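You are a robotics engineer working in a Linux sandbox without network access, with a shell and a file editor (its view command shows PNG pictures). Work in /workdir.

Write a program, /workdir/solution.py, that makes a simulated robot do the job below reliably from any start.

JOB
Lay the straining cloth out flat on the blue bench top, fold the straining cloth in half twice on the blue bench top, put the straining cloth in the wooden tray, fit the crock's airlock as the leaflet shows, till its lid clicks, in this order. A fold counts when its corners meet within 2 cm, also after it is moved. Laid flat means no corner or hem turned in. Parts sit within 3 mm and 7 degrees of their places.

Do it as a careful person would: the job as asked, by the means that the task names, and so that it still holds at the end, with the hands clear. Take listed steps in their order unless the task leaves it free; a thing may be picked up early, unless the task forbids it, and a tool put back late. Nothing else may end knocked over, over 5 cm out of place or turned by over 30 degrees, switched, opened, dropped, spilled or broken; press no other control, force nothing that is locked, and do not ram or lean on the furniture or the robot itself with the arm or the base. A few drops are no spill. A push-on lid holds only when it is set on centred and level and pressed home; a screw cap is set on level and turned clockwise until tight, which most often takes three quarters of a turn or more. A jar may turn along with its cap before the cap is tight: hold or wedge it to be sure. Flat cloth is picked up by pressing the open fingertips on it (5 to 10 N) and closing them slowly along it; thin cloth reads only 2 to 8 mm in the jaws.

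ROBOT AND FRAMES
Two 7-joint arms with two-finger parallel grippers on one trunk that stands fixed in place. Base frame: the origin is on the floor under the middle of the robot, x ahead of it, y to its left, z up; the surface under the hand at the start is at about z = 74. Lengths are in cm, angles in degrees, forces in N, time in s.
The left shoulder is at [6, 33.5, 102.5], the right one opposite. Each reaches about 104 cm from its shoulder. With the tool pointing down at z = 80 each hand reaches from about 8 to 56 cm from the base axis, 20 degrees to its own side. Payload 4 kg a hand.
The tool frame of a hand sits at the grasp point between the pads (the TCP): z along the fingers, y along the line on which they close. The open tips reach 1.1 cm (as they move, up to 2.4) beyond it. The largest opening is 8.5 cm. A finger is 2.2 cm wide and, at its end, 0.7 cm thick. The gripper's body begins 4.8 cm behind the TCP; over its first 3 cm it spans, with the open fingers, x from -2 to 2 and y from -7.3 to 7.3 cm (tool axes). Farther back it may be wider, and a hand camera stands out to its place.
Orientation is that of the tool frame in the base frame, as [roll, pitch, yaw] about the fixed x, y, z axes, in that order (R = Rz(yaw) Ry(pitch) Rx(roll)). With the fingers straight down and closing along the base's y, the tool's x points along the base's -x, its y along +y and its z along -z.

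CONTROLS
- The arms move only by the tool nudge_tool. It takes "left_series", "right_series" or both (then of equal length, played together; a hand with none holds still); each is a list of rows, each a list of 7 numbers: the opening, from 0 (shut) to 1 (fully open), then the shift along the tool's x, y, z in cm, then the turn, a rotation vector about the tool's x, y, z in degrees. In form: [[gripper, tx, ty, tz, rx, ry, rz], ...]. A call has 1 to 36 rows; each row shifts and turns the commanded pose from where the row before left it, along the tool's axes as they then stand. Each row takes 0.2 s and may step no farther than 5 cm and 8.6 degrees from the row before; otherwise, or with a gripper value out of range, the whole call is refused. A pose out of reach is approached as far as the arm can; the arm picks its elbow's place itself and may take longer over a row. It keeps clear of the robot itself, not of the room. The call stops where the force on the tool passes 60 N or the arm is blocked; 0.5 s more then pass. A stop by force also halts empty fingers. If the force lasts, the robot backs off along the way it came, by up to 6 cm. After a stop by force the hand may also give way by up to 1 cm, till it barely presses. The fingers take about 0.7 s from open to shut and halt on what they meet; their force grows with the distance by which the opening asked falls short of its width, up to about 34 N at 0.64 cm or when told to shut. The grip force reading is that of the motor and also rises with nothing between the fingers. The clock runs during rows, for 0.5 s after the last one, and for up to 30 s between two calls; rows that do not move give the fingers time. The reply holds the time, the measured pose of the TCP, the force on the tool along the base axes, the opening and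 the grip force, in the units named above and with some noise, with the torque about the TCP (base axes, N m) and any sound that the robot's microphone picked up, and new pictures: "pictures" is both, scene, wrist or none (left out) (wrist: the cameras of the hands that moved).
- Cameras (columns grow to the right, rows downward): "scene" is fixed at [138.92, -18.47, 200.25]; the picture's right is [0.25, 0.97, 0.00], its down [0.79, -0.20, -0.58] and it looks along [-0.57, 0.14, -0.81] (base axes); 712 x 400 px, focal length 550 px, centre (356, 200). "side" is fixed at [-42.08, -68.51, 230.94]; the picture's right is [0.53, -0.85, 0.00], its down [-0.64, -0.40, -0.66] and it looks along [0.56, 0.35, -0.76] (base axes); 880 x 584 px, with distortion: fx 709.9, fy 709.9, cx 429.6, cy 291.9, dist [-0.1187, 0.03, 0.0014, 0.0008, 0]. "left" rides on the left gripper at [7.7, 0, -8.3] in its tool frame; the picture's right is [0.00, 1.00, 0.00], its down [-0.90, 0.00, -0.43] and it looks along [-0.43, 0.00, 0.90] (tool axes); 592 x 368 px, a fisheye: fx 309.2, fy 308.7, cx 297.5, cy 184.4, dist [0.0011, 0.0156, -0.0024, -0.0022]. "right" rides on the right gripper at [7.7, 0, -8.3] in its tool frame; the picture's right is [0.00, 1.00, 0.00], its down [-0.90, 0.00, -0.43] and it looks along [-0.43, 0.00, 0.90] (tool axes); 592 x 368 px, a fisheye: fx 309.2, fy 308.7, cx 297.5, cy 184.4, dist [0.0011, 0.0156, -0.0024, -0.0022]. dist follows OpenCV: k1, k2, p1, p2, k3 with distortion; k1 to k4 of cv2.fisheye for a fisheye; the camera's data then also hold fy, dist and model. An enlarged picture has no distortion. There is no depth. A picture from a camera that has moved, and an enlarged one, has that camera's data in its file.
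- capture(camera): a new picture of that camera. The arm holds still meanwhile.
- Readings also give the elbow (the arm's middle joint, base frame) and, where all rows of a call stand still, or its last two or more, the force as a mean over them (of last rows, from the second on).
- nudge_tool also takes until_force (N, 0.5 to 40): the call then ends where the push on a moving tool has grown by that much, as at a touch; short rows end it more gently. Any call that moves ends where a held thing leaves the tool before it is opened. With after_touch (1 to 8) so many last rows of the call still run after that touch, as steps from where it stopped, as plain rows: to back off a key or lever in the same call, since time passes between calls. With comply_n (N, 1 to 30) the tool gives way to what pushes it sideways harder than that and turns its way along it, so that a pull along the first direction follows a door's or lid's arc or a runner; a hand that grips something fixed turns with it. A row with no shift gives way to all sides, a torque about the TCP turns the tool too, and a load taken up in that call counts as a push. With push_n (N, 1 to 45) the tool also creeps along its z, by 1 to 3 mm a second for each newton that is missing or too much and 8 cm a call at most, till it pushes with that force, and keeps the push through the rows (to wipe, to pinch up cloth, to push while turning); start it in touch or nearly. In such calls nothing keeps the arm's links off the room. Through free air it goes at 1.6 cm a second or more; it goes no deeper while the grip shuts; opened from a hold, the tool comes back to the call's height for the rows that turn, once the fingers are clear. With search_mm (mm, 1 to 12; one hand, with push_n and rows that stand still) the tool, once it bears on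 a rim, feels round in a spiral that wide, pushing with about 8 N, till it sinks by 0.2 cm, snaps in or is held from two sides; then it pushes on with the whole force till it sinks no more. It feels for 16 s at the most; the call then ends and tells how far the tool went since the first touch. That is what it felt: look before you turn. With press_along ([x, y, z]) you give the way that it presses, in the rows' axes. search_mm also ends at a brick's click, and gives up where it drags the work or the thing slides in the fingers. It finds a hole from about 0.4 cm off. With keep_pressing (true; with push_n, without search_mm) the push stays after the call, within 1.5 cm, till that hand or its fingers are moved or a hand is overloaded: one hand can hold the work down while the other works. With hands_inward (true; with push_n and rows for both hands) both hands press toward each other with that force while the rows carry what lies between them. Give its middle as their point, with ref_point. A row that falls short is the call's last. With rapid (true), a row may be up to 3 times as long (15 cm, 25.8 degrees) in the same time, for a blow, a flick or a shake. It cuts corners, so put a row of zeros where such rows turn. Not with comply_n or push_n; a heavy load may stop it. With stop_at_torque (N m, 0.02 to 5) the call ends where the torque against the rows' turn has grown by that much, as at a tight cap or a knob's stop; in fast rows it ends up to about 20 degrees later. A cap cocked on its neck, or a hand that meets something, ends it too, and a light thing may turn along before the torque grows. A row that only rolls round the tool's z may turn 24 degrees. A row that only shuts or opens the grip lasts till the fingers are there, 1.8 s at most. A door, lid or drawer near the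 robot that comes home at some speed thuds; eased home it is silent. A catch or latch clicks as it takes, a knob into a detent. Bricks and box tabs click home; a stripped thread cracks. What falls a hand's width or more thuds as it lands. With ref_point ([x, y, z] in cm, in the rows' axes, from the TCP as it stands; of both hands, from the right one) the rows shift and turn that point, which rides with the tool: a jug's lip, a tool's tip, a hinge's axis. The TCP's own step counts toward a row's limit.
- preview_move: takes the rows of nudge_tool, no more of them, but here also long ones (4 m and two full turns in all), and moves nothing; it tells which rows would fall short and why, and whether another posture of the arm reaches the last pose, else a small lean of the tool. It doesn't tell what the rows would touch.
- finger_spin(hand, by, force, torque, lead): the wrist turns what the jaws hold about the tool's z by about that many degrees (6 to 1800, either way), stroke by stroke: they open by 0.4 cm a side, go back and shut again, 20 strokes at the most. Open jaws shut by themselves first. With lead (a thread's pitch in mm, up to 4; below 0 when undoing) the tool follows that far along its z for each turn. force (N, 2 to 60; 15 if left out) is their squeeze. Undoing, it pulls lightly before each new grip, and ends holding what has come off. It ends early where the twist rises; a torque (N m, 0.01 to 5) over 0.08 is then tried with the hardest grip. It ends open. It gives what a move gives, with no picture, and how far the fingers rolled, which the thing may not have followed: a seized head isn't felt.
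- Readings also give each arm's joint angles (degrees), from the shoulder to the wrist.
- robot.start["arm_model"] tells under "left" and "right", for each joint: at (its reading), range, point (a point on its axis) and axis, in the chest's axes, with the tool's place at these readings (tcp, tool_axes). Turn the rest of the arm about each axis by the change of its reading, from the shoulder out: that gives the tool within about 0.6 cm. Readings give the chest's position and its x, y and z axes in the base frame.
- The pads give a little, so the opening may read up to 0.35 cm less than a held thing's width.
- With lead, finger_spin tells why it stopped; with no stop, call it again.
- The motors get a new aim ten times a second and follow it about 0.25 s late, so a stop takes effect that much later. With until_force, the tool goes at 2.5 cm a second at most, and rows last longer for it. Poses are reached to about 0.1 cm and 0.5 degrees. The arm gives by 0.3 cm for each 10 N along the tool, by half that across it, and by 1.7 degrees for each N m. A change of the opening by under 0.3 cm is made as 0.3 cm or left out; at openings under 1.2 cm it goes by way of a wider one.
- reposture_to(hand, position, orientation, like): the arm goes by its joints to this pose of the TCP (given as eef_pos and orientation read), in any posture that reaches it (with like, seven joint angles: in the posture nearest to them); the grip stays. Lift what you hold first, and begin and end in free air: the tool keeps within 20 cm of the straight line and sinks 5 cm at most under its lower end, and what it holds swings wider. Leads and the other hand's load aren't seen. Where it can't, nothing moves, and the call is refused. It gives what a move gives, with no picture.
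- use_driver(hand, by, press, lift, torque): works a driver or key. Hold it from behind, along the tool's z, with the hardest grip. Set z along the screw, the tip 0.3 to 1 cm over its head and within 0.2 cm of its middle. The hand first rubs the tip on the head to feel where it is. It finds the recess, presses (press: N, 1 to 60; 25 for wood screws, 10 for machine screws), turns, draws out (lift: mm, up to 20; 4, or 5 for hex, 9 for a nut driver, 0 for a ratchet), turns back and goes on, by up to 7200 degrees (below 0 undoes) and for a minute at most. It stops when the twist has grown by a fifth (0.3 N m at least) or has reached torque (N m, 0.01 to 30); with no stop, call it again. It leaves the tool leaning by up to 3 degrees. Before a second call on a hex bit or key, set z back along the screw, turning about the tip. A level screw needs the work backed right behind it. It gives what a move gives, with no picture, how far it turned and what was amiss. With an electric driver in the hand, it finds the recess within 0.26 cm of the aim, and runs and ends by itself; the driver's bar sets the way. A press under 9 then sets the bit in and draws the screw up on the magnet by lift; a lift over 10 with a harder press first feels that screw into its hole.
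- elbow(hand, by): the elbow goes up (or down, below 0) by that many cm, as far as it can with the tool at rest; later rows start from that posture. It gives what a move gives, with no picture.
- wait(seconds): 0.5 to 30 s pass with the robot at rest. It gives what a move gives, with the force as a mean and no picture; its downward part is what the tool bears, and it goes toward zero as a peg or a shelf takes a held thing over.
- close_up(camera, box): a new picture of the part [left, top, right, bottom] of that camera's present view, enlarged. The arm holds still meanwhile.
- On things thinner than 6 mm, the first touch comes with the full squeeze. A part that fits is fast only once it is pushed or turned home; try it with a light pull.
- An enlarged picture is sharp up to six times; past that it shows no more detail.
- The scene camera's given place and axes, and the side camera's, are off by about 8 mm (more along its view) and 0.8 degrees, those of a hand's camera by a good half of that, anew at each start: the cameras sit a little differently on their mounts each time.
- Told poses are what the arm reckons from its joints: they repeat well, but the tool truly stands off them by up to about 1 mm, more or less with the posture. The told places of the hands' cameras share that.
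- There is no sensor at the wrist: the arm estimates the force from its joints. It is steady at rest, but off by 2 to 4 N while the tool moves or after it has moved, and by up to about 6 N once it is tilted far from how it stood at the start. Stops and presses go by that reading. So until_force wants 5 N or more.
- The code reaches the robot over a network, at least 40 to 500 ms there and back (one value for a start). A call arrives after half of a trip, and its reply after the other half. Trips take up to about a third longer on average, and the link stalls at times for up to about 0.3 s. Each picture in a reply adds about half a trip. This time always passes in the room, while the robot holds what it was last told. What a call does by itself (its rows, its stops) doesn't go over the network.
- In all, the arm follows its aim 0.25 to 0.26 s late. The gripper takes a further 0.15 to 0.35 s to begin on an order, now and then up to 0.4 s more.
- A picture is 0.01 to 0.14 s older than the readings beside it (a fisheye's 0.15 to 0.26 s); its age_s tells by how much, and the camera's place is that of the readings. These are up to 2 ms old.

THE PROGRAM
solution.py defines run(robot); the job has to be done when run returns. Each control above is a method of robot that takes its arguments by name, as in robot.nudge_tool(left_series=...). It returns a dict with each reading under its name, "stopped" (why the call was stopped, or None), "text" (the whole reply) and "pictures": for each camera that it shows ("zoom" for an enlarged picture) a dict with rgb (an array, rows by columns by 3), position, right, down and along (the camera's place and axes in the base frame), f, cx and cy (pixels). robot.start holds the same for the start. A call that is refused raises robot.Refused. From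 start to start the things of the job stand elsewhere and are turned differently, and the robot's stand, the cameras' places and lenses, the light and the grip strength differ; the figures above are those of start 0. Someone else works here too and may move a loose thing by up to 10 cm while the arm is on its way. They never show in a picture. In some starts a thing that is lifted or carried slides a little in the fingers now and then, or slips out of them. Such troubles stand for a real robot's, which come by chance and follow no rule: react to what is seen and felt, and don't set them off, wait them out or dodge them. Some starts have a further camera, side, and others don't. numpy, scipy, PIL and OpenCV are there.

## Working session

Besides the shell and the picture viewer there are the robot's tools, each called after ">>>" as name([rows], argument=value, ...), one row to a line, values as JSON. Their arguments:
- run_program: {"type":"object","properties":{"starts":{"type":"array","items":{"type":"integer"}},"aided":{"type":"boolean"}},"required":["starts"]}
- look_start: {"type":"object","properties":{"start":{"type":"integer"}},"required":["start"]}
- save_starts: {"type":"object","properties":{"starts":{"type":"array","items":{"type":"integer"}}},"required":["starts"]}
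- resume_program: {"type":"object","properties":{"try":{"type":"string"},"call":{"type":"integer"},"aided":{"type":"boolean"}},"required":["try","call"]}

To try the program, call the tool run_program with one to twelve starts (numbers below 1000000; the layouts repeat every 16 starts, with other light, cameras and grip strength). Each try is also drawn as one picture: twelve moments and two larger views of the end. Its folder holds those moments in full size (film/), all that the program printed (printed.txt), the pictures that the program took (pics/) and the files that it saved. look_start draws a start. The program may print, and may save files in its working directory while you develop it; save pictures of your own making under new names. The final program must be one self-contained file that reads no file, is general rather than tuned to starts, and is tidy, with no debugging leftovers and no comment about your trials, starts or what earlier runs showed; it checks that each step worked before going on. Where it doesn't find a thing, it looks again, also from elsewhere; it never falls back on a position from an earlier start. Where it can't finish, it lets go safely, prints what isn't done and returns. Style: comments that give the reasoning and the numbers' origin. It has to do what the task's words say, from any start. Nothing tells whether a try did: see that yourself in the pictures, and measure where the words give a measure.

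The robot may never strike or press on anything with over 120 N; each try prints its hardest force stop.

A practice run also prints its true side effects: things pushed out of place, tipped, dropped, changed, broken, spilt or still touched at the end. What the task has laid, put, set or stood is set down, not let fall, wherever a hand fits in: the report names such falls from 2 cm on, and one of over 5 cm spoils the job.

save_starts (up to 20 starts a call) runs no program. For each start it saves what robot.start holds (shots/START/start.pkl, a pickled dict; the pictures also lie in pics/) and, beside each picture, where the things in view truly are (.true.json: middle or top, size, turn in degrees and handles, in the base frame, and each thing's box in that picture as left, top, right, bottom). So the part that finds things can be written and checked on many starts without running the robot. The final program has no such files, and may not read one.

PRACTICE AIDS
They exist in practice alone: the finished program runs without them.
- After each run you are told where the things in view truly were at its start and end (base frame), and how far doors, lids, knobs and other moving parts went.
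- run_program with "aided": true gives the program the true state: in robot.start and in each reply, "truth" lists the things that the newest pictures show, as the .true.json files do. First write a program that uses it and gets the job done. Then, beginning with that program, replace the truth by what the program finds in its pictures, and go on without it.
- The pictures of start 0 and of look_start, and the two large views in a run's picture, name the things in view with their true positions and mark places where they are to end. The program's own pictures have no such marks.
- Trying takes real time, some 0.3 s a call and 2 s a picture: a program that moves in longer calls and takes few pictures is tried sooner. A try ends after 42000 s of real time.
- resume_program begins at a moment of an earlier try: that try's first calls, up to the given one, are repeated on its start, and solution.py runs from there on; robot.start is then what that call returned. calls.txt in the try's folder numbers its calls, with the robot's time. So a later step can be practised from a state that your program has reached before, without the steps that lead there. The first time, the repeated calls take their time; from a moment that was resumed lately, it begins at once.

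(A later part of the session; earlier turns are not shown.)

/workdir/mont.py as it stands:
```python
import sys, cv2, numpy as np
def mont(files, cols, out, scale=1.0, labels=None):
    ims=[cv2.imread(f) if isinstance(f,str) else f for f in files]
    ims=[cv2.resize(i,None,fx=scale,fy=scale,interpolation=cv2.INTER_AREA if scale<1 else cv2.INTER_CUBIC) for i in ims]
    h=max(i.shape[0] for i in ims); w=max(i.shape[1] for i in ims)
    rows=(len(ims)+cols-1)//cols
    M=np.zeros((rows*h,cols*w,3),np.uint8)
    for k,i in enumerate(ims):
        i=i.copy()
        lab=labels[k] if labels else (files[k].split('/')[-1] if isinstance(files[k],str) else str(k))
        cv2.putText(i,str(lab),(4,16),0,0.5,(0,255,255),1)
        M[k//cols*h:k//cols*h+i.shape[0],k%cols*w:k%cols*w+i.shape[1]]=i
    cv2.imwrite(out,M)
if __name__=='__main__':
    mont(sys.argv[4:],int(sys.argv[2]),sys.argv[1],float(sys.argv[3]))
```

```bash
cd /workdir; cat lg.sh; for s in 2 3 7 11 4 12 0 9 5 14 51 55; do echo "=== $s"; grep -v "^  #\|^PEEK\|^WRIST\|^SEEN\|^     \|^lane\|^SIDES\|^FRONT" runs/020_start$s/log.txt | cut -c1-230; grep "^FRONT" runs/020_start$s/log.txt | tail -1 | cut -c1-250; done
```

```text
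#!/bin/bash
# usage: lg.sh RUN START  -> non-move lines + brief moves
grep -v -E '^  #[0-9]+ (capture|close_up)' runs/$1_start$2/log.txt | awk '/^  #/{ if ($0 ~ /stopped|REFUSED|short/) print substr($0,1,60) " ... " substr($0, index($0,"stopped"), 160); else {w=$3; split(w,a,"<"); k=a[1] "<" a[2]; if (k!=last) printf "%s %s %s\n", $1,$2,w; last=k}; next} {print substr($0,1,230)}'
=== 2
TRAYVOTES 71
crock 0.57 ring 0.79 lid 0.88 block 0.84 bung 0.47 cup 0.8 float 0.88   #7 t12.0 measure_edge<survey | r p[39.4, -25.4, 89.5] F[1, 1, 0] g8.53/0 J[10, 12, -6, 128, 7, 31, -21]
TRAYVOTES 84
TRAYVOTES 44
FAR left [70.04 -4.18] was [70.14 -3.38] TRUE [[63.9, -42.2, 85.6], [69.5, -43.3, 74.1], [69.9, -4.2, 74.7], [64.2, -4.6, 85.3]] top 85.6 open 0.52
FAR right [ 69.58 -43.61] was [ 69.88 -43.11] TRUE [[63.9, -42.2, 85.6], [69.5, -43.3, 74.1], [69.9, -4.2, 74.7], [64.2, -4.6, 85.3]] top 85.6 open 0.52
MISSES [1.07 0.78 0.89 0.74] [0.56 0.34]
FAR left [72.71 -6.23] was [73.81 -6.23] TRUE [[71.8, -6.2, 74.3], [72.7, -6.3, 74.1], [67.3, -8.2, 85.8], [68.7, -22.6, 77.3]] top 87.4 open 0.26
MISSES [2.28 0.15] [0.21]
Starting over with the cloth: the corners of the fold do not meet
TRAYVOTES 46
FAR left [69.42 -3.62] was [69.92 -2.92] TRUE [[69.2, -43.1, 74.1], [63.7, -41.8, 85.2], [62.9, -3.8, 84.4], [69.4, -3.8, 74.1]] top 85.2 open 0.5
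FAR right [ 69.24 -43.4 ] was [ 69.84 -42.5 ] TRUE [[69.2, -43.1, 74.1], [63.7, -41.8, 85.2], [62.9, -3.8, 84.4], [69.4, -3.8, 74.1]] top 85.2 open 0.5
MISSES [0.89 1.07 1.02 0.45] [0.43 0.3 ]
FAR left [74.59 -6.06] was [75.19 -5.86] TRUE [[74.4, -6.1, 74.1], [74.4, -6.6, 74.3], [67.8, -7.4, 85.8], [68.1, -7.2, 86.4]] top 87.8 open 0.24
CLOTH FAILED Traceback (most recent call last):
  File "solution.py", line 2009, in put_cloth_away
    packet = work.fold_twice(flat)
  File "solution.py", line 1596, in fold_twice
    return self.fold(self.quarter_turn(self.fold(outline, SINGLE)), DOUBLE)
  File "solution.py", line 1583, in fold
    folded = self.see(outline.size * (0.5, 1))
  File "solution.py", line 1269, in see
    cloth = self.site.see_cloth()
  File "solution.py", line 995, in see_cloth
    picture = self.eyes.enlarged('right', (edge + 21, y, TOP), 27)
  File "solution.py", line 588, in enlarged
    reply = self.arms.robot.close_up(camera=hand, box=box.tolist())
  File "solution.py", line 2064, in call
    if name == 'close_up' and 'see_cloth' in w and s.last['time'] > CLOTH_CAP: raise TimeoutError('cloth cap')
TimeoutError: cloth cap

During handling of the above exception, another exception occurred:

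Traceback (most recent call last):
  File "solution.py", line 2111, in put_cloth_away
    if DO_CLOTH: _cloth_job(site, to_do)
  File "solution.py", line 2019, in put_cloth_away
    site.move_tray(home.centre, home.angle)
    ~~~~~~~~~~~~~~^^^^^^^^^^^^^^^^^^^^^^^^^
  File "solution.py", line 1040, in move_tray
    picture = self.see_tray()
  File "solution.py", line 1028, in see_tray
    self.eyes.aim({'left': Arms.REST['left'], 'right': self.eyes.viewpoint('right', (x - 9, y, 122))})
    ~~~~~~~~~~~~~^^^^^^^^^^^^^^^^^^^^^^^^^^^^^^^^^^^^^^^^^^^^^^^^^^^^^^^^^^^^^^^^^^^^^^^^^^^^^^^^^^^^^
  File "solution.py", line 558, in aim
    arms.go({hand: [arms.raised(hand, 100), way, Way()] for hand, way in ways.items()})
    ~~~~~~~^^^^^^^^^^^^^^^^^^^^^^^^^^^^^^^^^^^^^^^^^^^^^^^^^^^^^^^^^^^^^^^^^^^^^^^^^^^^
  File "solution.py", line 328, in go
    stopped = self.play(plan, step)
  File "solution.py", line 312, in play
    self.last = self.robot.nudge_tool(**series, **options)
  File "solution.py", line 2065, in call
    if s.last['time'] > CAP: raise TimeoutError('cap')
TimeoutError: cap

CLOTH END 681.2 {'fit the float', 'fit the lid', 'fit the bung', 'fold it twice', 'fit the cup', 'fit the ring', 'put it in the tray'} {'name': 'straining cloth', 'centre': [66.5, -14.4, 74.5], 'corners': [[56.5, -6.9, 74.2], [57.
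CRASH Traceback (most recent call last):
  File "solution.py", line 2118, in run
    try: _run(_P)
  File "solution.py", line 2032, in run
    site.arms.rest()
    ~~~~~~~~~~~~~~^^
  File "solution.py", line 373, in rest
    if self.play({hand: way_home(hand) for hand in hands}):
  File "solution.py", line 312, in play
    self.last = self.robot.nudge_tool(**series, **options)
  File "solution.py", line 2065, in call
    if s.last['time'] > CAP: raise TimeoutError('cap')
TimeoutError: cap

END 681.2
FRONT (np.float64(-10.0), array([34.4 , 36.45]), array([0.64, 0.37, 6.22, 1.78])) ['hem', 'left']
=== 3
TRAYVOTES 81
crock 0.6 ring 0.72 lid 0.88 block 0.84 bung 0.47 cup 0.8 float 0.88   #7 t11.9 measure_edge<survey | r p[39.5, -16.8, 89.5] F[0, 1, -3] g8.50/0 J[12, 17, -21, 122, 20, 36, -48]
TRAYVOTES 88
TRAYVOTES 45
FAR left [74.22 -0.8 ] was [75.02 -0.9 ] TRUE [[68.2, -2.0, 86.5], [67.2, -34.7, 86.0], [74.9, -34.6, 74.5], [73.3, -0.5, 75.2]] top 86.5 open 0.51
FAR right [ 74.98 -34.99] was [ 74.98 -35.49] TRUE [[68.2, -2.0, 86.5], [67.2, -34.7, 86.0], [74.9, -34.6, 74.5], [73.3, -0.5, 75.2]] top 86.5 open 0.51
MISSES [0.35 0.71 0.07 1.23] [0.5  0.22]
FAR left [70.32 -3.65] was [70.22 -3.65] TRUE [[62.8, -4.0, 85.1], [69.5, -4.7, 75.7], [69.6, -3.5, 74.4], [63.5, -4.5, 85.4]] top 85.6 open 0.25
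MISSES [0.28 0.92] [0.97]
TRAYVOTES 45
TRAYVOTES 90
TRAYVOTES 85
TRAYVOTES 86
TRAYVOTES 87
CLOTH END 574.6 {'fit the cup', 'fit the ring', 'fit the bung', 'fit the float', 'fit the lid'} {'name': 'straining cloth', 'centre': [65.0, -39.3, 75.1], 'corners': [[53.5, -44.2, 76.2], [70.4, -50.0, 75.4], [76.2, -34.5, 74.6], 
Done.
END 577.5
FRONT (np.float64(1.0), array([39.  , 34.48]), array([0.52, 0.22, 5.46, 4.74])) ['hem', 'left', 'faces', 'right']
=== 7
TRAYVOTES 83
crock 0.66 ring 0.76 lid 0.8 block 0.85 bung 0.45 cup 0.72 float 0.83   #7 t17.6 measure_edge<survey | r p[44.5, -5.8, 89.5] F[0, 1, 0] g8.52/0 J[35, 27, -5, 103, 13, 44, -49]
TRAYVOTES 86
TRAYVOTES 44
FAR left [80.1  8.7] was [79.6  8.8] TRUE [[72.7, 7.9, 86.7], [72.7, -24.5, 86.6], [79.4, -25.6, 74.1], [79.8, 8.7, 74.1]] top 86.7 open 0.51
FAR right [ 79.34 -25.87] was [ 79.64 -25.37] TRUE [[72.7, 7.9, 86.7], [72.7, -24.5, 86.6], [79.4, -25.6, 74.1], [79.8, 8.7, 74.1]] top 86.7 open 0.51
MISSES [0.35 0.98 0.1  0.91] [0.44 0.18]
Starting over with the cloth: the cloth has lost its shape
TRAYVOTES 46
TRAYVOTES 46
TRAYVOTES 81
CLOTH FAILED Traceback (most recent call last):
  File "solution.py", line 2111, in put_cloth_away
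    if DO_CLOTH: _cloth_job(site, to_do)
  File "solution.py", line 2007, in put_cloth_away
    flat = work.lay_flat()
  File "solution.py", line 1515, in lay_flat
    cloth = self.site.see_cloth()
  File "solution.py", line 995, in see_cloth
    picture = self.eyes.enlarged('right', (edge + 21, y, TOP), 27)
  File "solution.py", line 588, in enlarged
    reply = self.arms.robot.close_up(camera=hand, box=box.tolist())
  File "solution.py", line 2064, in call
    if name == 'close_up' and 'see_cloth' in w and s.last['time'] > CLOTH_CAP: raise TimeoutError('cloth cap')
TimeoutError: cloth cap

CLOTH END 675.1 {'fit the cup', 'lay the cloth flat', 'fit the float', 'fit the bung', 'fit the lid', 'fold it twice', 'put it in the tray', 'fit the ring'} {'name': 'straining cloth', 'centre': [72.7, -4.6, 75.1], 'corners': [[54
Done.
END 678.6
FRONT None [None, None, 'hem', 'hem']
=== 11
TRAYVOTES 63
crock 0.69 ring 0.79 lid 0.88 block 0.86 bung 0.47 cup 0.83 float 0.88   #7 t12.1 measure_edge<survey | r p[36.4, -32.5, 90.5] F[0, 1, 2] g8.51/0 J[-26, 13, -32, 124, 10, 44, -12]
TRAYVOTES 93
TRAYVOTES 45
FAR left [ 69.21 -14.14] was [ 69.71 -13.74] TRUE [[69.2, -14.3, 74.1], [68.4, -48.5, 74.1], [62.9, -47.1, 86.4], [63.3, -15.5, 86.1]] top 86.4 open 0.47
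FAR right [ 68.5  -48.67] was [ 70.2  -47.67] TRUE [[69.2, -14.3, 74.1], [68.4, -48.5, 74.1], [62.9, -47.1, 86.4], [63.3, -15.5, 86.1]] top 86.4 open 0.47
MISSES [ 0.01 -2.2   0.07 -0.54] [0.81 0.09]
FAR left [ 64.84 -14.06] was [ 65.24 -13.86] TRUE [[59.3, -15.8, 85.2], [64.8, -14.1, 74.1], [64.6, -14.0, 74.3], [58.5, -14.9, 85.3]] top 85.5 open 0.26
MISSES [0.88 1.09] [0.44]
TRAYVOTES 45
TRAYVOTES 95
TRAYVOTES 96
TRAYVOTES 93
TRAYVOTES 94
CLOTH END 452.3 {'fit the lid', 'fit the cup', 'fit the ring', 'fit the float', 'fit the bung'} {'name': 'straining cloth', 'centre': [56.7, -43.4, 75.0], 'corners': [[47.2, -50.8, 75.4], [64.5, -52.0, 75.0], [65.1, -35.8, 75.3], 
Done.
END 455.6
FRONT (np.float64(4.0), array([39.  , 31.63]), array([0.32, 0.27, 7.62, 3.51])) ['hem']
=== 4
TRAYVOTES 83
crock 0.65 ring 0.83 lid 0.88 block 0.82 bung 0.47 cup 0.88 float 0.88   #7 t12.1 measure_edge<survey | r p[39.1, -14.6, 89.5] F[1, -1, -1] g8.51/0 J[24, 17, -12, 120, 16, 36, -47]
TRAYVOTES 95
TRAYVOTES 45
FAR left [74.89 -0.19] was [74.59 -0.89] TRUE [[74.8, -0.6, 74.1], [74.7, -34.9, 74.4], [66.8, -34.5, 86.2], [67.7, -1.6, 87.0]] top 87.0 open 0.52
FAR right [ 74.85 -34.88] was [ 74.75 -35.28] TRUE [[74.8, -0.6, 74.1], [74.7, -34.9, 74.4], [66.8, -34.5, 86.2], [67.7, -1.6, 87.0]] top 87.0 open 0.52
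MISSES [0.25 1.05 0.53 1.15] [0.34 0.58]
FAR left [69.65  0.09] was [70.25  0.29] TRUE [[63.1, -0.3, 85.4], [69.5, -0.2, 74.2], [69.0, -0.4, 74.8], [63.3, -0.3, 85.4]] top 85.4 open 0.25
MISSES [1.26 0.45] [0.93]
TRAYVOTES 45
TRAYVOTES 98
TRAYVOTES 97
TRAYVOTES 95
TRAYVOTES 94
CLOTH END 441.1 {'fit the bung', 'fit the float', 'fit the ring', 'fit the lid', 'fit the cup'} {'name': 'straining cloth', 'centre': [60.8, -31.8, 75.0], 'corners': [[50.8, -39.4, 76.1], [68.7, -40.7, 75.8], [69.4, -24.3, 74.6], 
Done.
END 444.0
FRONT (np.float64(5.0), array([39.  , 34.53]), array([0.51, 0.34, 7.44, 4.03])) ['hem']
=== 12
TRAYVOTES 62
crock 0.76 ring 0.77 lid 0.88 block 0.8 bung 0.45 cup 0.79 float 0.81   #7 t11.9 measure_edge<survey | r p[44.1, -24.4, 89.4] F[-1, -1, 2] g8.52/0 J[8, 17, -8, 119, 9, 34, -23]
TRAYVOTES 97
TRAYVOTES 45
FAR left [77.49 -6.25] was [79.59 -6.65] TRUE [[72.8, -7.7, 86.5], [72.0, -40.1, 86.5], [77.8, -40.6, 75.1], [77.7, -6.5, 74.2]] top 86.5 open 0.47
FAR right [ 78.14 -40.34] was [ 79.64 -40.94] TRUE [[72.8, -7.7, 86.5], [72.0, -40.1, 86.5], [77.8, -40.6, 75.1], [77.7, -6.5, 74.2]] top 86.5 open 0.47
MISSES [ 0.28 -2.48  0.19 -1.04] [1.34 1.08]
FAR left [74.55 -6.99] was [74.55 -7.29] TRUE [[68.6, -7.4, 83.6], [73.8, -11.0, 75.7], [74.0, -7.3, 74.4], [68.7, -9.9, 84.0]] top 85.6 open 0.24
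MISSES [ 1.86 -0.3 ] [0.82]
TRAYVOTES 45
TRAYVOTES 99
TRAYVOTES 95
TRAYVOTES 94
TRAYVOTES 96
CLOTH END 530.1 {'fit the ring', 'fit the bung', 'fit the lid', 'fit the cup', 'fit the float'} {'name': 'straining cloth', 'centre': [75.9, -42.2, 75.0], 'corners': [[65.7, -34.9, 74.5], [66.6, -51.7, 75.4], [83.8, -50.3, 76.4], 
Done.
END 533.4
FRONT (np.float64(-1.0), array([39.  , 34.45]), array([0.25, 0.07, 1.25, 0.36])) ['hem', 'faces', 'faces']
=== 0
TRAYVOTES 93
crock 0.84 ring 0.71 lid 0.88 block 0.86 bung 0.47 cup 0.63 float 0.88   #7 t13.7 measure_edge<survey | r p[39.1, -33.9, 89.5] F[0, 2, 2] g8.52/0 J[-14, 11, -13, 129, 4, 31, -2]
TRAYVOTES 90
TRAYVOTES 46
FAR left [69.88 -5.38] was [70.08 -4.78] TRUE [[69.2, -44.6, 74.1], [63.4, -43.6, 85.6], [63.6, -5.7, 85.0], [69.8, -5.5, 74.2]] top 85.6 open 0.51
FAR right [ 69.2  -44.91] was [ 69.8  -44.31] TRUE [[69.2, -44.6, 74.1], [63.4, -43.6, 85.6], [63.6, -5.7, 85.0], [69.8, -5.5, 74.2]] top 85.6 open 0.51
MISSES [0.74 0.69 0.53 0.69] [0.19 0.22]
FAR left [74.72 -9.02] was [75.42 -8.92] TRUE [[74.5, -9.1, 74.1], [74.6, -9.2, 74.3], [67.6, -9.8, 86.6], [68.3, -10.4, 86.9]] top 86.9 open 0.26
MISSES [-0.    0.79] [1.04]
TRAYVOTES 45
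TRAYVOTES 96
TRAYVOTES 94
TRAYVOTES 93
TRAYVOTES 93
CLOTH END 572.8 {'fit the lid', 'fit the cup', 'fit the bung', 'fit the float', 'fit the ring'} {'name': 'straining cloth', 'centre': [67.8, -36.0, 75.0], 'corners': [[55.7, -29.9, 74.8], [61.8, -47.0, 76.0], [76.8, -44.0, 75.7], 
Done.
END 576.0
FRONT (np.float64(-4.0), array([34.4 , 39.01]), array([0.28, 0.63, 4.75, 0.04])) ['hem', 'left', 'faces']
=== 9
TRAYVOTES 60
crock 0.69 ring 0.78 lid 0.88 block 0.86 bung 0.47 cup 0.81 float 0.76   #7 t13.0 measure_edge<survey | r p[39.0, -24.6, 89.5] F[-1, -1, -1] g8.52/0 J[-6, 13, -26, 127, 18, 33, -34]
TRAYVOTES 92
TRAYVOTES 43
FAR left [69.86 -3.54] was [69.86 -3.54] TRUE [[63.7, -5.0, 84.7], [67.3, -2.9, 74.1], [70.3, -42.0, 74.2], [63.4, -42.4, 85.4]] top 85.4 open 0.49
FAR right [ 70.12 -42.27] was [ 69.92 -42.97] TRUE [[63.7, -5.0, 84.8], [67.3, -2.9, 74.1], [70.3, -42.0, 74.2], [63.4, -42.4, 85.4]] top 85.4 open 0.49
MISSES [0.61 0.25 1.06 1.89] [1.13 0.37]
FAR left [74.2  -8.25] was [75.2  -8.35] TRUE [[67.6, -9.4, 86.2], [60.7, -23.0, 78.9], [73.7, -8.3, 74.2], [74.3, -8.7, 74.1]] top 87.3 open 0.26
MISSES [-0.24  1.1 ] [0.15]
TRAYVOTES 45
TRAYVOTES 96
TRAYVOTES 98
TRAYVOTES 95
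TRAYVOTES 91
CLOTH END 586.5 {'fit the ring', 'fit the lid', 'fit the bung', 'fit the cup', 'fit the float'} {'name': 'straining cloth', 'centre': [65.7, -51.2, 75.2], 'corners': [[54.9, -44.0, 74.5], [59.9, -60.5, 74.5], [76.5, -57.0, 75.2], 
Done.
END 590.3
FRONT (np.float64(2.0), array([34.4 , 39.65]), array([0.23, 0.24, 5.44, 5.16])) ['hem', 'faces', 'left']
=== 5
TRAYVOTES 82
crock 0.6 ring 0.79 lid 0.88 block 0.82 bung 0.47 cup 0.87 float 0.88   #7 t13.1 measure_edge<survey | r p[39.1, -15.7, 89.5] F[0, -1, 1] g8.53/0 J[38, 15, 7, 122, 6, 34, -35]
TRAYVOTES 89
TRAYVOTES 45
FAR left [69.86  0.16] was [69.56 -0.04] TRUE [[63.6, -0.9, 85.5], [69.9, 0.0, 74.2], [69.7, -38.9, 74.1], [63.3, -38.2, 85.2]] top 85.5 open 0.5
FAR right [ 69.54 -39.3 ] was [ 69.74 -39.3 ] TRUE [[63.6, -0.9, 85.5], [69.9, 0.0, 74.2], [69.7, -38.9, 74.1], [63.3, -38.2, 85.2]] top 85.5 open 0.5
MISSES [0.68 0.41 0.32 0.44] [0.47 0.32]
FAR left [75.07 -1.29] was [74.97 -1.49] TRUE [[67.6, -3.4, 85.6], [66.5, -1.8, 86.0], [74.4, -1.1, 74.1], [74.4, -1.5, 74.3]] top 87.0 open 0.25
MISSES [0.48 0.85] [0.82]
TRAYVOTES 45
TRAYVOTES 99
TRAYVOTES 96
TRAYVOTES 97
TRAYVOTES 94
CLOTH END 595.8 {'fit the ring', 'fit the float', 'fit the cup', 'fit the bung', 'fit the lid'} {'name': 'straining cloth', 'centre': [60.6, -33.0, 75.0], 'corners': [[51.5, -41.4, 76.0], [66.8, -43.5, 75.3], [69.3, -24.9, 74.7], 
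Done.
END 599.2
FRONT (np.float64(-6.0), array([34.4 , 39.41]), array([0.39, 0.29, 4.71, 1.85])) ['hem', 'faces', 'left']
=== 14
TRAYVOTES 67
crock 0.76 ring 0.74 lid 0.88 block 0.87 bung 0.47 cup 0.88 float 0.85   #7 t11.6 measure_edge<survey | r p[44.4, -22.2, 89.5] F[2, 0, 0] g8.51/0 J[17, 18, -1, 118, 6, 35, -22]
TRAYVOTES 95
TRAYVOTES 45
FAR left [74.48 -8.5 ] was [74.48 -8.9 ] TRUE [[69.3, -9.9, 85.8], [74.1, -8.7, 74.1], [73.9, -47.6, 74.1], [68.3, -47.1, 85.5]] top 85.8 open 0.46
FAR right [ 73.98 -47.86] was [ 74.68 -48.16] TRUE [[69.3, -10.0, 85.8], [74.1, -8.7, 74.1], [73.9, -47.6, 74.1], [68.3, -47.1, 85.5]] top 85.8 open 0.46
MISSES [ 0.78 -0.83 -0.01  0.11] [0.64 0.31]
FAR left [ 80.22 -12.37] was [ 79.62 -12.47] TRUE [[71.1, -13.0, 86.4], [71.8, -14.2, 85.9], [79.1, -13.6, 74.2], [78.9, -12.2, 74.9]] top 86.4 open 0.25
MISSES [0.44 1.19] [0.5]
TRAYVOTES 45
TRAYVOTES 94
TRAYVOTES 98
Starting over with the cloth: the cloth does not lie folded in the tray
TRAYVOTES 96
TRAYVOTES 45
Laying the cloth flat: a move was stopped: stopped in row 1 (left hand): the arm was blocked; the commanded pose is now the
TRAYVOTES 44
CLOTH FAILED Traceback (most recent call last):
  File "solution.py", line 2007, in put_cloth_away
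    flat = work.lay_flat()
  File "solution.py", line 1515, in lay_flat
    cloth = self.site.see_cloth()
  File "solution.py", line 995, in see_cloth
    picture = self.eyes.enlarged('right', (edge + 21, y, TOP), 27)
  File "solution.py", line 588, in enlarged
    reply = self.arms.robot.close_up(camera=hand, box=box.tolist())
  File "solution.py", line 2064, in call
    if name == 'close_up' and 'see_cloth' in w and s.last['time'] > CLOTH_CAP: raise TimeoutError('cloth cap')
TimeoutError: cloth cap

During handling of the above exception, another exception occurred:

Traceback (most recent call last):
  File "solution.py", line 2111, in put_cloth_away
    if DO_CLOTH: _cloth_job(site, to_do)
  File "solution.py", line 2019, in put_cloth_away
    site.move_tray(home.centre, home.angle)
    ~~~~~~~~~~~~~~^^^^^^^^^^^^^^^^^^^^^^^^^
  File "solution.py", line 1040, in move_tray
    picture = self.see_tray()
  File "solution.py", line 1028, in see_tray
    self.eyes.aim({'left': Arms.REST['left'], 'right': self.eyes.viewpoint('right', (x - 9, y, 122))})
    ~~~~~~~~~~~~~^^^^^^^^^^^^^^^^^^^^^^^^^^^^^^^^^^^^^^^^^^^^^^^^^^^^^^^^^^^^^^^^^^^^^^^^^^^^^^^^^^^^^
  File "solution.py", line 558, in aim
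    arms.go({hand: [arms.raised(hand, 100), way, Way()] for hand, way in ways.items()})
    ~~~~~~~^^^^^^^^^^^^^^^^^^^^^^^^^^^^^^^^^^^^^^^^^^^^^^^^^^^^^^^^^^^^^^^^^^^^^^^^^^^^
  File "solution.py", line 328, in go
    stopped = self.play(plan, step)
  File "solution.py", line 312, in play
    self.last = self.robot.nudge_tool(**series, **options)
  File "solution.py", line 2065, in call
    if s.last['time'] > CAP: raise TimeoutError('cap')
TimeoutError: cap

CLOTH END 681.5 {'fit the ring', 'fit the cup', 'put it in the tray', 'fold it twice', 'fit the bung', 'fit the lid', 'fit the float', 'lay the cloth flat'} {'name': 'straining cloth', 'centre': [80.8, -25.5, 75.8], 'corners': [[7
CRASH Traceback (most recent call last):
  File "solution.py", line 2118, in run
    try: _run(_P)
  File "solution.py", line 2032, in run
    site.arms.rest()
    ~~~~~~~~~~~~~~^^
  File "solution.py", line 373, in rest
    if self.play({hand: way_home(hand) for hand in hands}):
  File "solution.py", line 312, in play
    self.last = self.robot.nudge_tool(**series, **options)
  File "solution.py", line 2065, in call
    if s.last['time'] > CAP: raise TimeoutError('cap')
TimeoutError: cap

END 681.5
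FRONT None ['hem']
=== 51
TRAYVOTES 88
crock 0.61 ring 0.78 lid 0.88 block 0.83 bung 0.47 cup 0.78 float 0.88   #7 t10.7 measure_edge<survey | r p[39.3, -16.9, 89.4] F[0, -1, 0] g8.51/0 J[23, 15, -9, 122, 14, 34, -42]
TRAYVOTES 89
TRAYVOTES 46
FAR left [73.91 -0.02] was [74.81 -1.12] TRUE [[67.3, -1.5, 86.6], [67.6, -34.4, 86.3], [74.4, -35.0, 74.1], [73.9, -0.5, 74.4]] top 86.6 open 0.51
FAR right [ 74.57 -35.19] was [ 74.87 -35.39] TRUE [[67.3, -1.5, 86.6], [67.6, -34.4, 86.3], [74.4, -35.0, 74.1], [73.9, -0.5, 74.4]] top 86.6 open 0.51
MISSES [0.47 0.76 0.32 0.92] [0.61 0.48]
FAR left [69.84 -3.29] was [70.34 -3.69] TRUE [[63.0, -3.9, 85.2], [69.2, -3.7, 74.4], [69.7, -3.7, 74.1], [62.9, -4.0, 85.2]] top 85.2 open 0.24
MISSES [0.57 1.4 ] [1.14]
TRAYVOTES 45
TRAYVOTES 97
TRAYVOTES 96
TRAYVOTES 95
TRAYVOTES 88
CLOTH END 464.7 {'fit the bung', 'fit the float', 'fit the ring', 'fit the cup', 'fit the lid'} {'name': 'straining cloth', 'centre': [64.4, -39.2, 75.2], 'corners': [[52.5, -44.5, 75.5], [70.0, -49.8, 76.0], [75.2, -35.2, 75.2], 
Done.
END 467.1
FRONT (np.float64(-2.0), array([39.  , 34.43]), array([0.27, 0.3 , 1.65, 0.16])) ['hem', 'faces']
=== 55
TRAYVOTES 80
crock 0.6 ring 0.77 lid 0.73 block 0.78 bung 0.45 cup 0.73 float 0.86   #7 t15.6 measure_edge<survey | r p[44.3, -5.9, 89.4] F[-3, 0, 0] g8.53/0 J[32, 27, -11, 104, 17, 43, -53]
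TRAYVOTES 87
TRAYVOTES 45
FAR left [79.79  9.03] was [79.49  8.93] TRUE [[79.3, 8.9, 74.1], [79.8, -25.3, 74.2], [72.4, -24.9, 86.6], [73.0, 7.8, 86.6]] top 86.6 open 0.49
FAR right [ 79.81 -25.48] was [ 79.91 -25.38] TRUE [[79.3, 8.9, 74.1], [79.8, -25.3, 74.2], [72.4, -24.9, 86.6], [73.0, 7.8, 86.6]] top 86.6 open 0.49
MISSES [ 0.35  1.17 -0.35  1.28] [0.35 0.24]
FAR left [75.56  5.74] was [75.36  5.64] TRUE [[68.9, 5.0, 85.4], [75.0, 5.7, 74.2], [74.9, 5.7, 74.7], [68.2, 5.5, 85.1]] top 85.4 open 0.25
MISSES [ 0.63 -0.02] [0.76]
TRAYVOTES 45
TRAYVOTES 97
TRAYVOTES 96
Starting over with the cloth: the cloth does not lie folded in the tray
TRAYVOTES 98
TRAYVOTES 45
Laying the cloth flat: a hand does not hold the cloth
CLOTH FAILED Traceback (most recent call last):
  File "solution.py", line 2007, in put_cloth_away
    flat = work.lay_flat()
  File "solution.py", line 1515, in lay_flat
    cloth = self.site.see_cloth()
  File "solution.py", line 995, in see_cloth
    picture = self.eyes.enlarged('right', (edge + 21, y, TOP), 27)
  File "solution.py", line 588, in enlarged
    reply = self.arms.robot.close_up(camera=hand, box=box.tolist())
  File "solution.py", line 2064, in call
    if name == 'close_up' and 'see_cloth' in w and s.last['time'] > CLOTH_CAP: raise TimeoutError('cloth cap')
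TimeoutError: cloth cap

During handling of the above exception, another exception occurred:

Traceback (most recent call last):
  File "solution.py", line 2111, in put_cloth_away
    if DO_CLOTH: _cloth_job(site, to_do)
  File "solution.py", line 2019, in put_cloth_away
    site.move_tray(home.centre, home.angle)
    ~~~~~~~~~~~~~~^^^^^^^^^^^^^^^^^^^^^^^^^
  File "solution.py", line 1040, in move_tray
    picture = self.see_tray()
  File "solution.py", line 1028, in see_tray
    self.eyes.aim({'left': Arms.REST['left'], 'right': self.eyes.viewpoint('right', (x - 9, y, 122))})
    ~~~~~~~~~~~~~^^^^^^^^^^^^^^^^^^^^^^^^^^^^^^^^^^^^^^^^^^^^^^^^^^^^^^^^^^^^^^^^^^^^^^^^^^^^^^^^^^^^^
  File "solution.py", line 558, in aim
    arms.go({hand: [arms.raised(hand, 100), way, Way()] for hand, way in ways.items()})
    ~~~~~~~^^^^^^^^^^^^^^^^^^^^^^^^^^^^^^^^^^^^^^^^^^^^^^^^^^^^^^^^^^^^^^^^^^^^^^^^^^^^
  File "solution.py", line 328, in go
    stopped = self.play(plan, step)
  File "solution.py", line 312, in play
    self.last = self.robot.nudge_tool(**series, **options)
  File "solution.py", line 2065, in call
    if s.last['time'] > CAP: raise TimeoutError('cap')
TimeoutError: cap

CLOTH END 680.1 {'fit the cup', 'fit the lid', 'fit the bung', 'lay the cloth flat', 'fit the ring', 'fit the float', 'fold it twice', 'put it in the tray'} {'name': 'straining cloth', 'centre': [62.8, -8.2, 74.1], 'corners': [[43
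CRASH Traceback (most recent call last):
  File "solution.py", line 2118, in run
    try: _run(_P)
  File "solution.py", line 2032, in run
    site.arms.rest()
    ~~~~~~~~~~~~~~^^
  File "solution.py", line 373, in rest
    if self.play({hand: way_home(hand) for hand in hands}):
  File "solution.py", line 312, in play
    self.last = self.robot.nudge_tool(**series, **options)
  File "solution.py", line 2065, in call
    if s.last['time'] > CAP: raise TimeoutError('cap')
TimeoutError: cap

END 680.1
FRONT (np.float64(10.0), array([39.  , 34.24]), array([0.5 , 0.4 , 7.53, 9.3 ])) ['hem', 'hem', 'left', 'left']
```

```bash
cd /workdir; cat t17.py; cat t20.py; cat cm.py; cat dv.py
```

```text
import re,sys,ast,numpy as np
np.set_printoptions(precision=1,suppress=True,linewidth=200)
run=sys.argv[1]
for s in sys.argv[2:]:
    L=open('runs/%s_start%s/log.txt'%(run,s)).read().split('\n'); print('==',s)
    w=''
    for i,l in enumerate(L):
        if l.startswith('  #'): w=l
        if l.startswith('PEEK') and ('fold' in w or 'put_in_tray' in w) and 'slid' not in l: print(w.split()[0],w.split()[-1][5:],l[5:])
        if l.startswith('MISSES'): print('   after',L[i-1].strip(),l)
        if l.startswith('SEEN') and 'check_in_tray' in w: print('   tray',l[:100],L[i+1].strip())
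import re,sys,ast,glob,numpy as np
np.set_printoptions(precision=1,suppress=True,linewidth=200,sign=' ')
def tr(l): return np.array(ast.literal_eval(re.search(r'TRUE (\[\[.*?\]\])',l).group(1)))
rows={1:[],2:[]}
for d in sorted(sum([glob.glob('runs/%s_start*'%r) for r in sys.argv[1:]],[])):
    L=open(d+'/log.txt').read().split('\n'); w=''; seen=[]; P={}
    m=re.search(r'Bench\(edge=(?:np.float64\()?([\d.]+)','\n'.join(L))
    if not m: continue
    edge=float(m.group(1))
    for i,l in enumerate(L):
        if l.startswith('  #'): w=l
        if l.startswith('SEEN') and 'corners' in l and 'TRUE' in L[i+1]: seen.append((np.array(ast.literal_eval(l.split('corners ')[1].strip())),tr(L[i+1]),np.array([float(x) for x in re.search(r'size \[(.*?)\]',l).group(1).split()])))
        if l.startswith('PEEK') and w.endswith('fold') and 'TRUE' in l:
            P[l.split()[1]]=tr(l)
            if 'faced' in l: P['est'],P['pre'],P['size']=seen[-1]; P['prev']=seen[-2][0]
        if l.startswith('MISSES') and 'down' in P:
            A=tr(L[i-1]); F=P['faced']; near=F[:,0]<edge+5; n=2 if P['size'].min()<25 else 1
            for h in ([0,1] if n==1 else [0]):
                mid=P['est'][:2,1].mean(); side=((F[:,1]>mid)==(h==0)) if n==1 else np.ones(4,bool)
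                if not (near&side).any() or not (~near&side).any(): continue
                t=lambda X:X[near&side].mean(0); b=lambda X:X[~near&side].mean(0); s=np.array([1,1-2*h,1])
                far=P['est'][3-h]; est_near=far[0]-np.linalg.norm(P['prev'][3-h]-P['prev'][h])
                print(d[5:],n,'LR'[h],'depth %.0f'%P['size'][0],'over true %.1f seen %.1f reck %.1f'%(edge-t(F)[0],edge-P['est'][h][0],edge-est_near),'farerr',(far-b(P['pre'])[:2])*s[:2],'move',((b(F)-b(P['pre']))*s)[:2],'near pre',t(P['pre'])-(edge,0,74),'botmove',((b(P['down'])-b(F))*s)[:2],'down',(t(P['down'])-b(P['down']))*s,'after',(t(A)-b(A))*s)
                rows[n].append(np.r_[edge-t(F)[0]-(edge-est_near),(far-b(F)[:2])[0],((t(P['down'])-b(P['down']))*s),((t(P['free'])-b(P['free']))*s),((t(A)-b(A))*s)])
            P={}
for n in rows: print(n,'mean',np.mean(rows[n],0).round(2),'\n    sd',np.std(rows[n],0).round(2))
import sys,glob,cv2,numpy as np
# cm.py run starts... : one row of cloth looks per start
run=sys.argv[1]; rows=[]; W=int(sys.argv[2]); n=1200//W
for s in sys.argv[3:]:
    fs=sorted(glob.glob('runs/%s_start%s/c*.jpg'%(run,s))); ims=[]
    for f in fs:
        im=cv2.resize(cv2.imread(f),(W,W),interpolation=cv2.INTER_AREA); cv2.putText(im,'%s:%s'%(s,f[-7:-4]),(2,12),0,0.45,(0,0,255),1); ims.append(im)
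    while len(ims)%n: ims.append(np.zeros((W,W,3),np.uint8))
    rows+=[np.hstack(ims[k:k+n]) for k in range(0,len(ims),n)]
cv2.imwrite('v/cm.png',np.vstack(rows))
import pickle,glob,sys,os,numpy as np,cv2
sys.path.insert(0,'/workdir')
from mont import mont
for _f in sorted(glob.glob('/workdir/src/*.py')): exec(compile(open(_f).read(),_f,'exec'))
def pose_of(d,gap=8.52):
    r=np.array(d['right']);dn=np.array(d['down']);al=np.array(d['along'])
    A=np.c_[[0,1,0],[-0.903,0,-0.43],[-0.43,0,0.903]]
    R=np.c_[r,dn,al]@np.linalg.inv(A); u,_,vt=np.linalg.svd(R); R=u@vt
    return Way(np.array(d['position'])-R@CAMERA,R,gap)
def truth(rep):
    return {t['name'] + ('_top' if 'top' in t else ''): t for t in rep.get('truth',[])}
_C={}
def old(run,s):
    R=pickle.load(open('/workdir/runs/%s_start%d/rec.pkl'%(run,s),'rb')); D=dict(R); T={}
    for t,r in R[:10 if run=='012' else 2][::-1]: T.update(truth(r))
    f='/tmp/err_%s_%d.pkl'%(run,s)
    if os.path.exists(f): E=pickle.load(open(f,'rb'))
    else:
        E={}
        for h in HANDS:
            ds=[r['pictures'][h] for t,r in R if t.endswith(h) and h in r['pictures']]
            E[h]=mount_error(dict(ds[0],rgb=np.mean([d['rgb'] for d in ds],0)),pose_of(ds[0]))
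        pickle.dump(E,open(f,'wb'))
    return R,T,E
S012=[0,1,2,3,4,5,7,8,9,11,13,14]; S011=[0,1,2,3,4,5,6,7,8,10,11,14]
def show(im): return np.ascontiguousarray(im[::-1,::-1,::-1])
def rec(run,s,n): return pickle.load(open('/workdir/runs/%s_start%d/rec%03d.pkl'%(run,s,n),'rb'))
def recs(run,s,key=''):
    out=[pickle.load(open(f,'rb')) for f in sorted(glob.glob('/workdir/runs/%s_start%d/rec*.pkl'%(run,s)))]
    return [r for r in out if key in r['where']]
def pose_in(r,h):
    p,o,g=r['pose'][h]; return Way(np.array(p),Rot.from_euler('xyz',o,degrees=True).as_matrix(),g)
def errs(run,s):
    f='/tmp/err_%s_%d.pkl'%(run,s)
    if not os.path.exists(f):
        R=recs(run,s,'whole<survey'); E={}
        for h in HANDS:
            ds=[r for r in R if h in r['pictures']]
            E[h]=mount_error(dict(ds[-1]['pictures'][h],rgb=np.mean([d['pictures'][h]['rgb'] for d in ds],0)),pose_in(ds[-1],h))
        pickle.dump(E,open(f,'wb'))
    return pickle.load(open(f,'rb'))
def pic_of(run,s,r,h=None):
    k=next(iter(r['pictures'])); h=h or (k if k in HANDS else min(HANDS,key=lambda h:distance(r['pose'][h][0],r['pictures'][k]['position'])))
    return Picture(r['pictures'][k],pose_in(r,h),errs(run,s)[h])
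LAY=pickle.load(open('/tmp/layouts.pkl','rb'))
def bench_of(s):
    tb=LAY[s%16]['blue bench top_top']['top']; return Bench(tb[0]-34.8,tb[1]-62.8,tb[1]+62.8)
```

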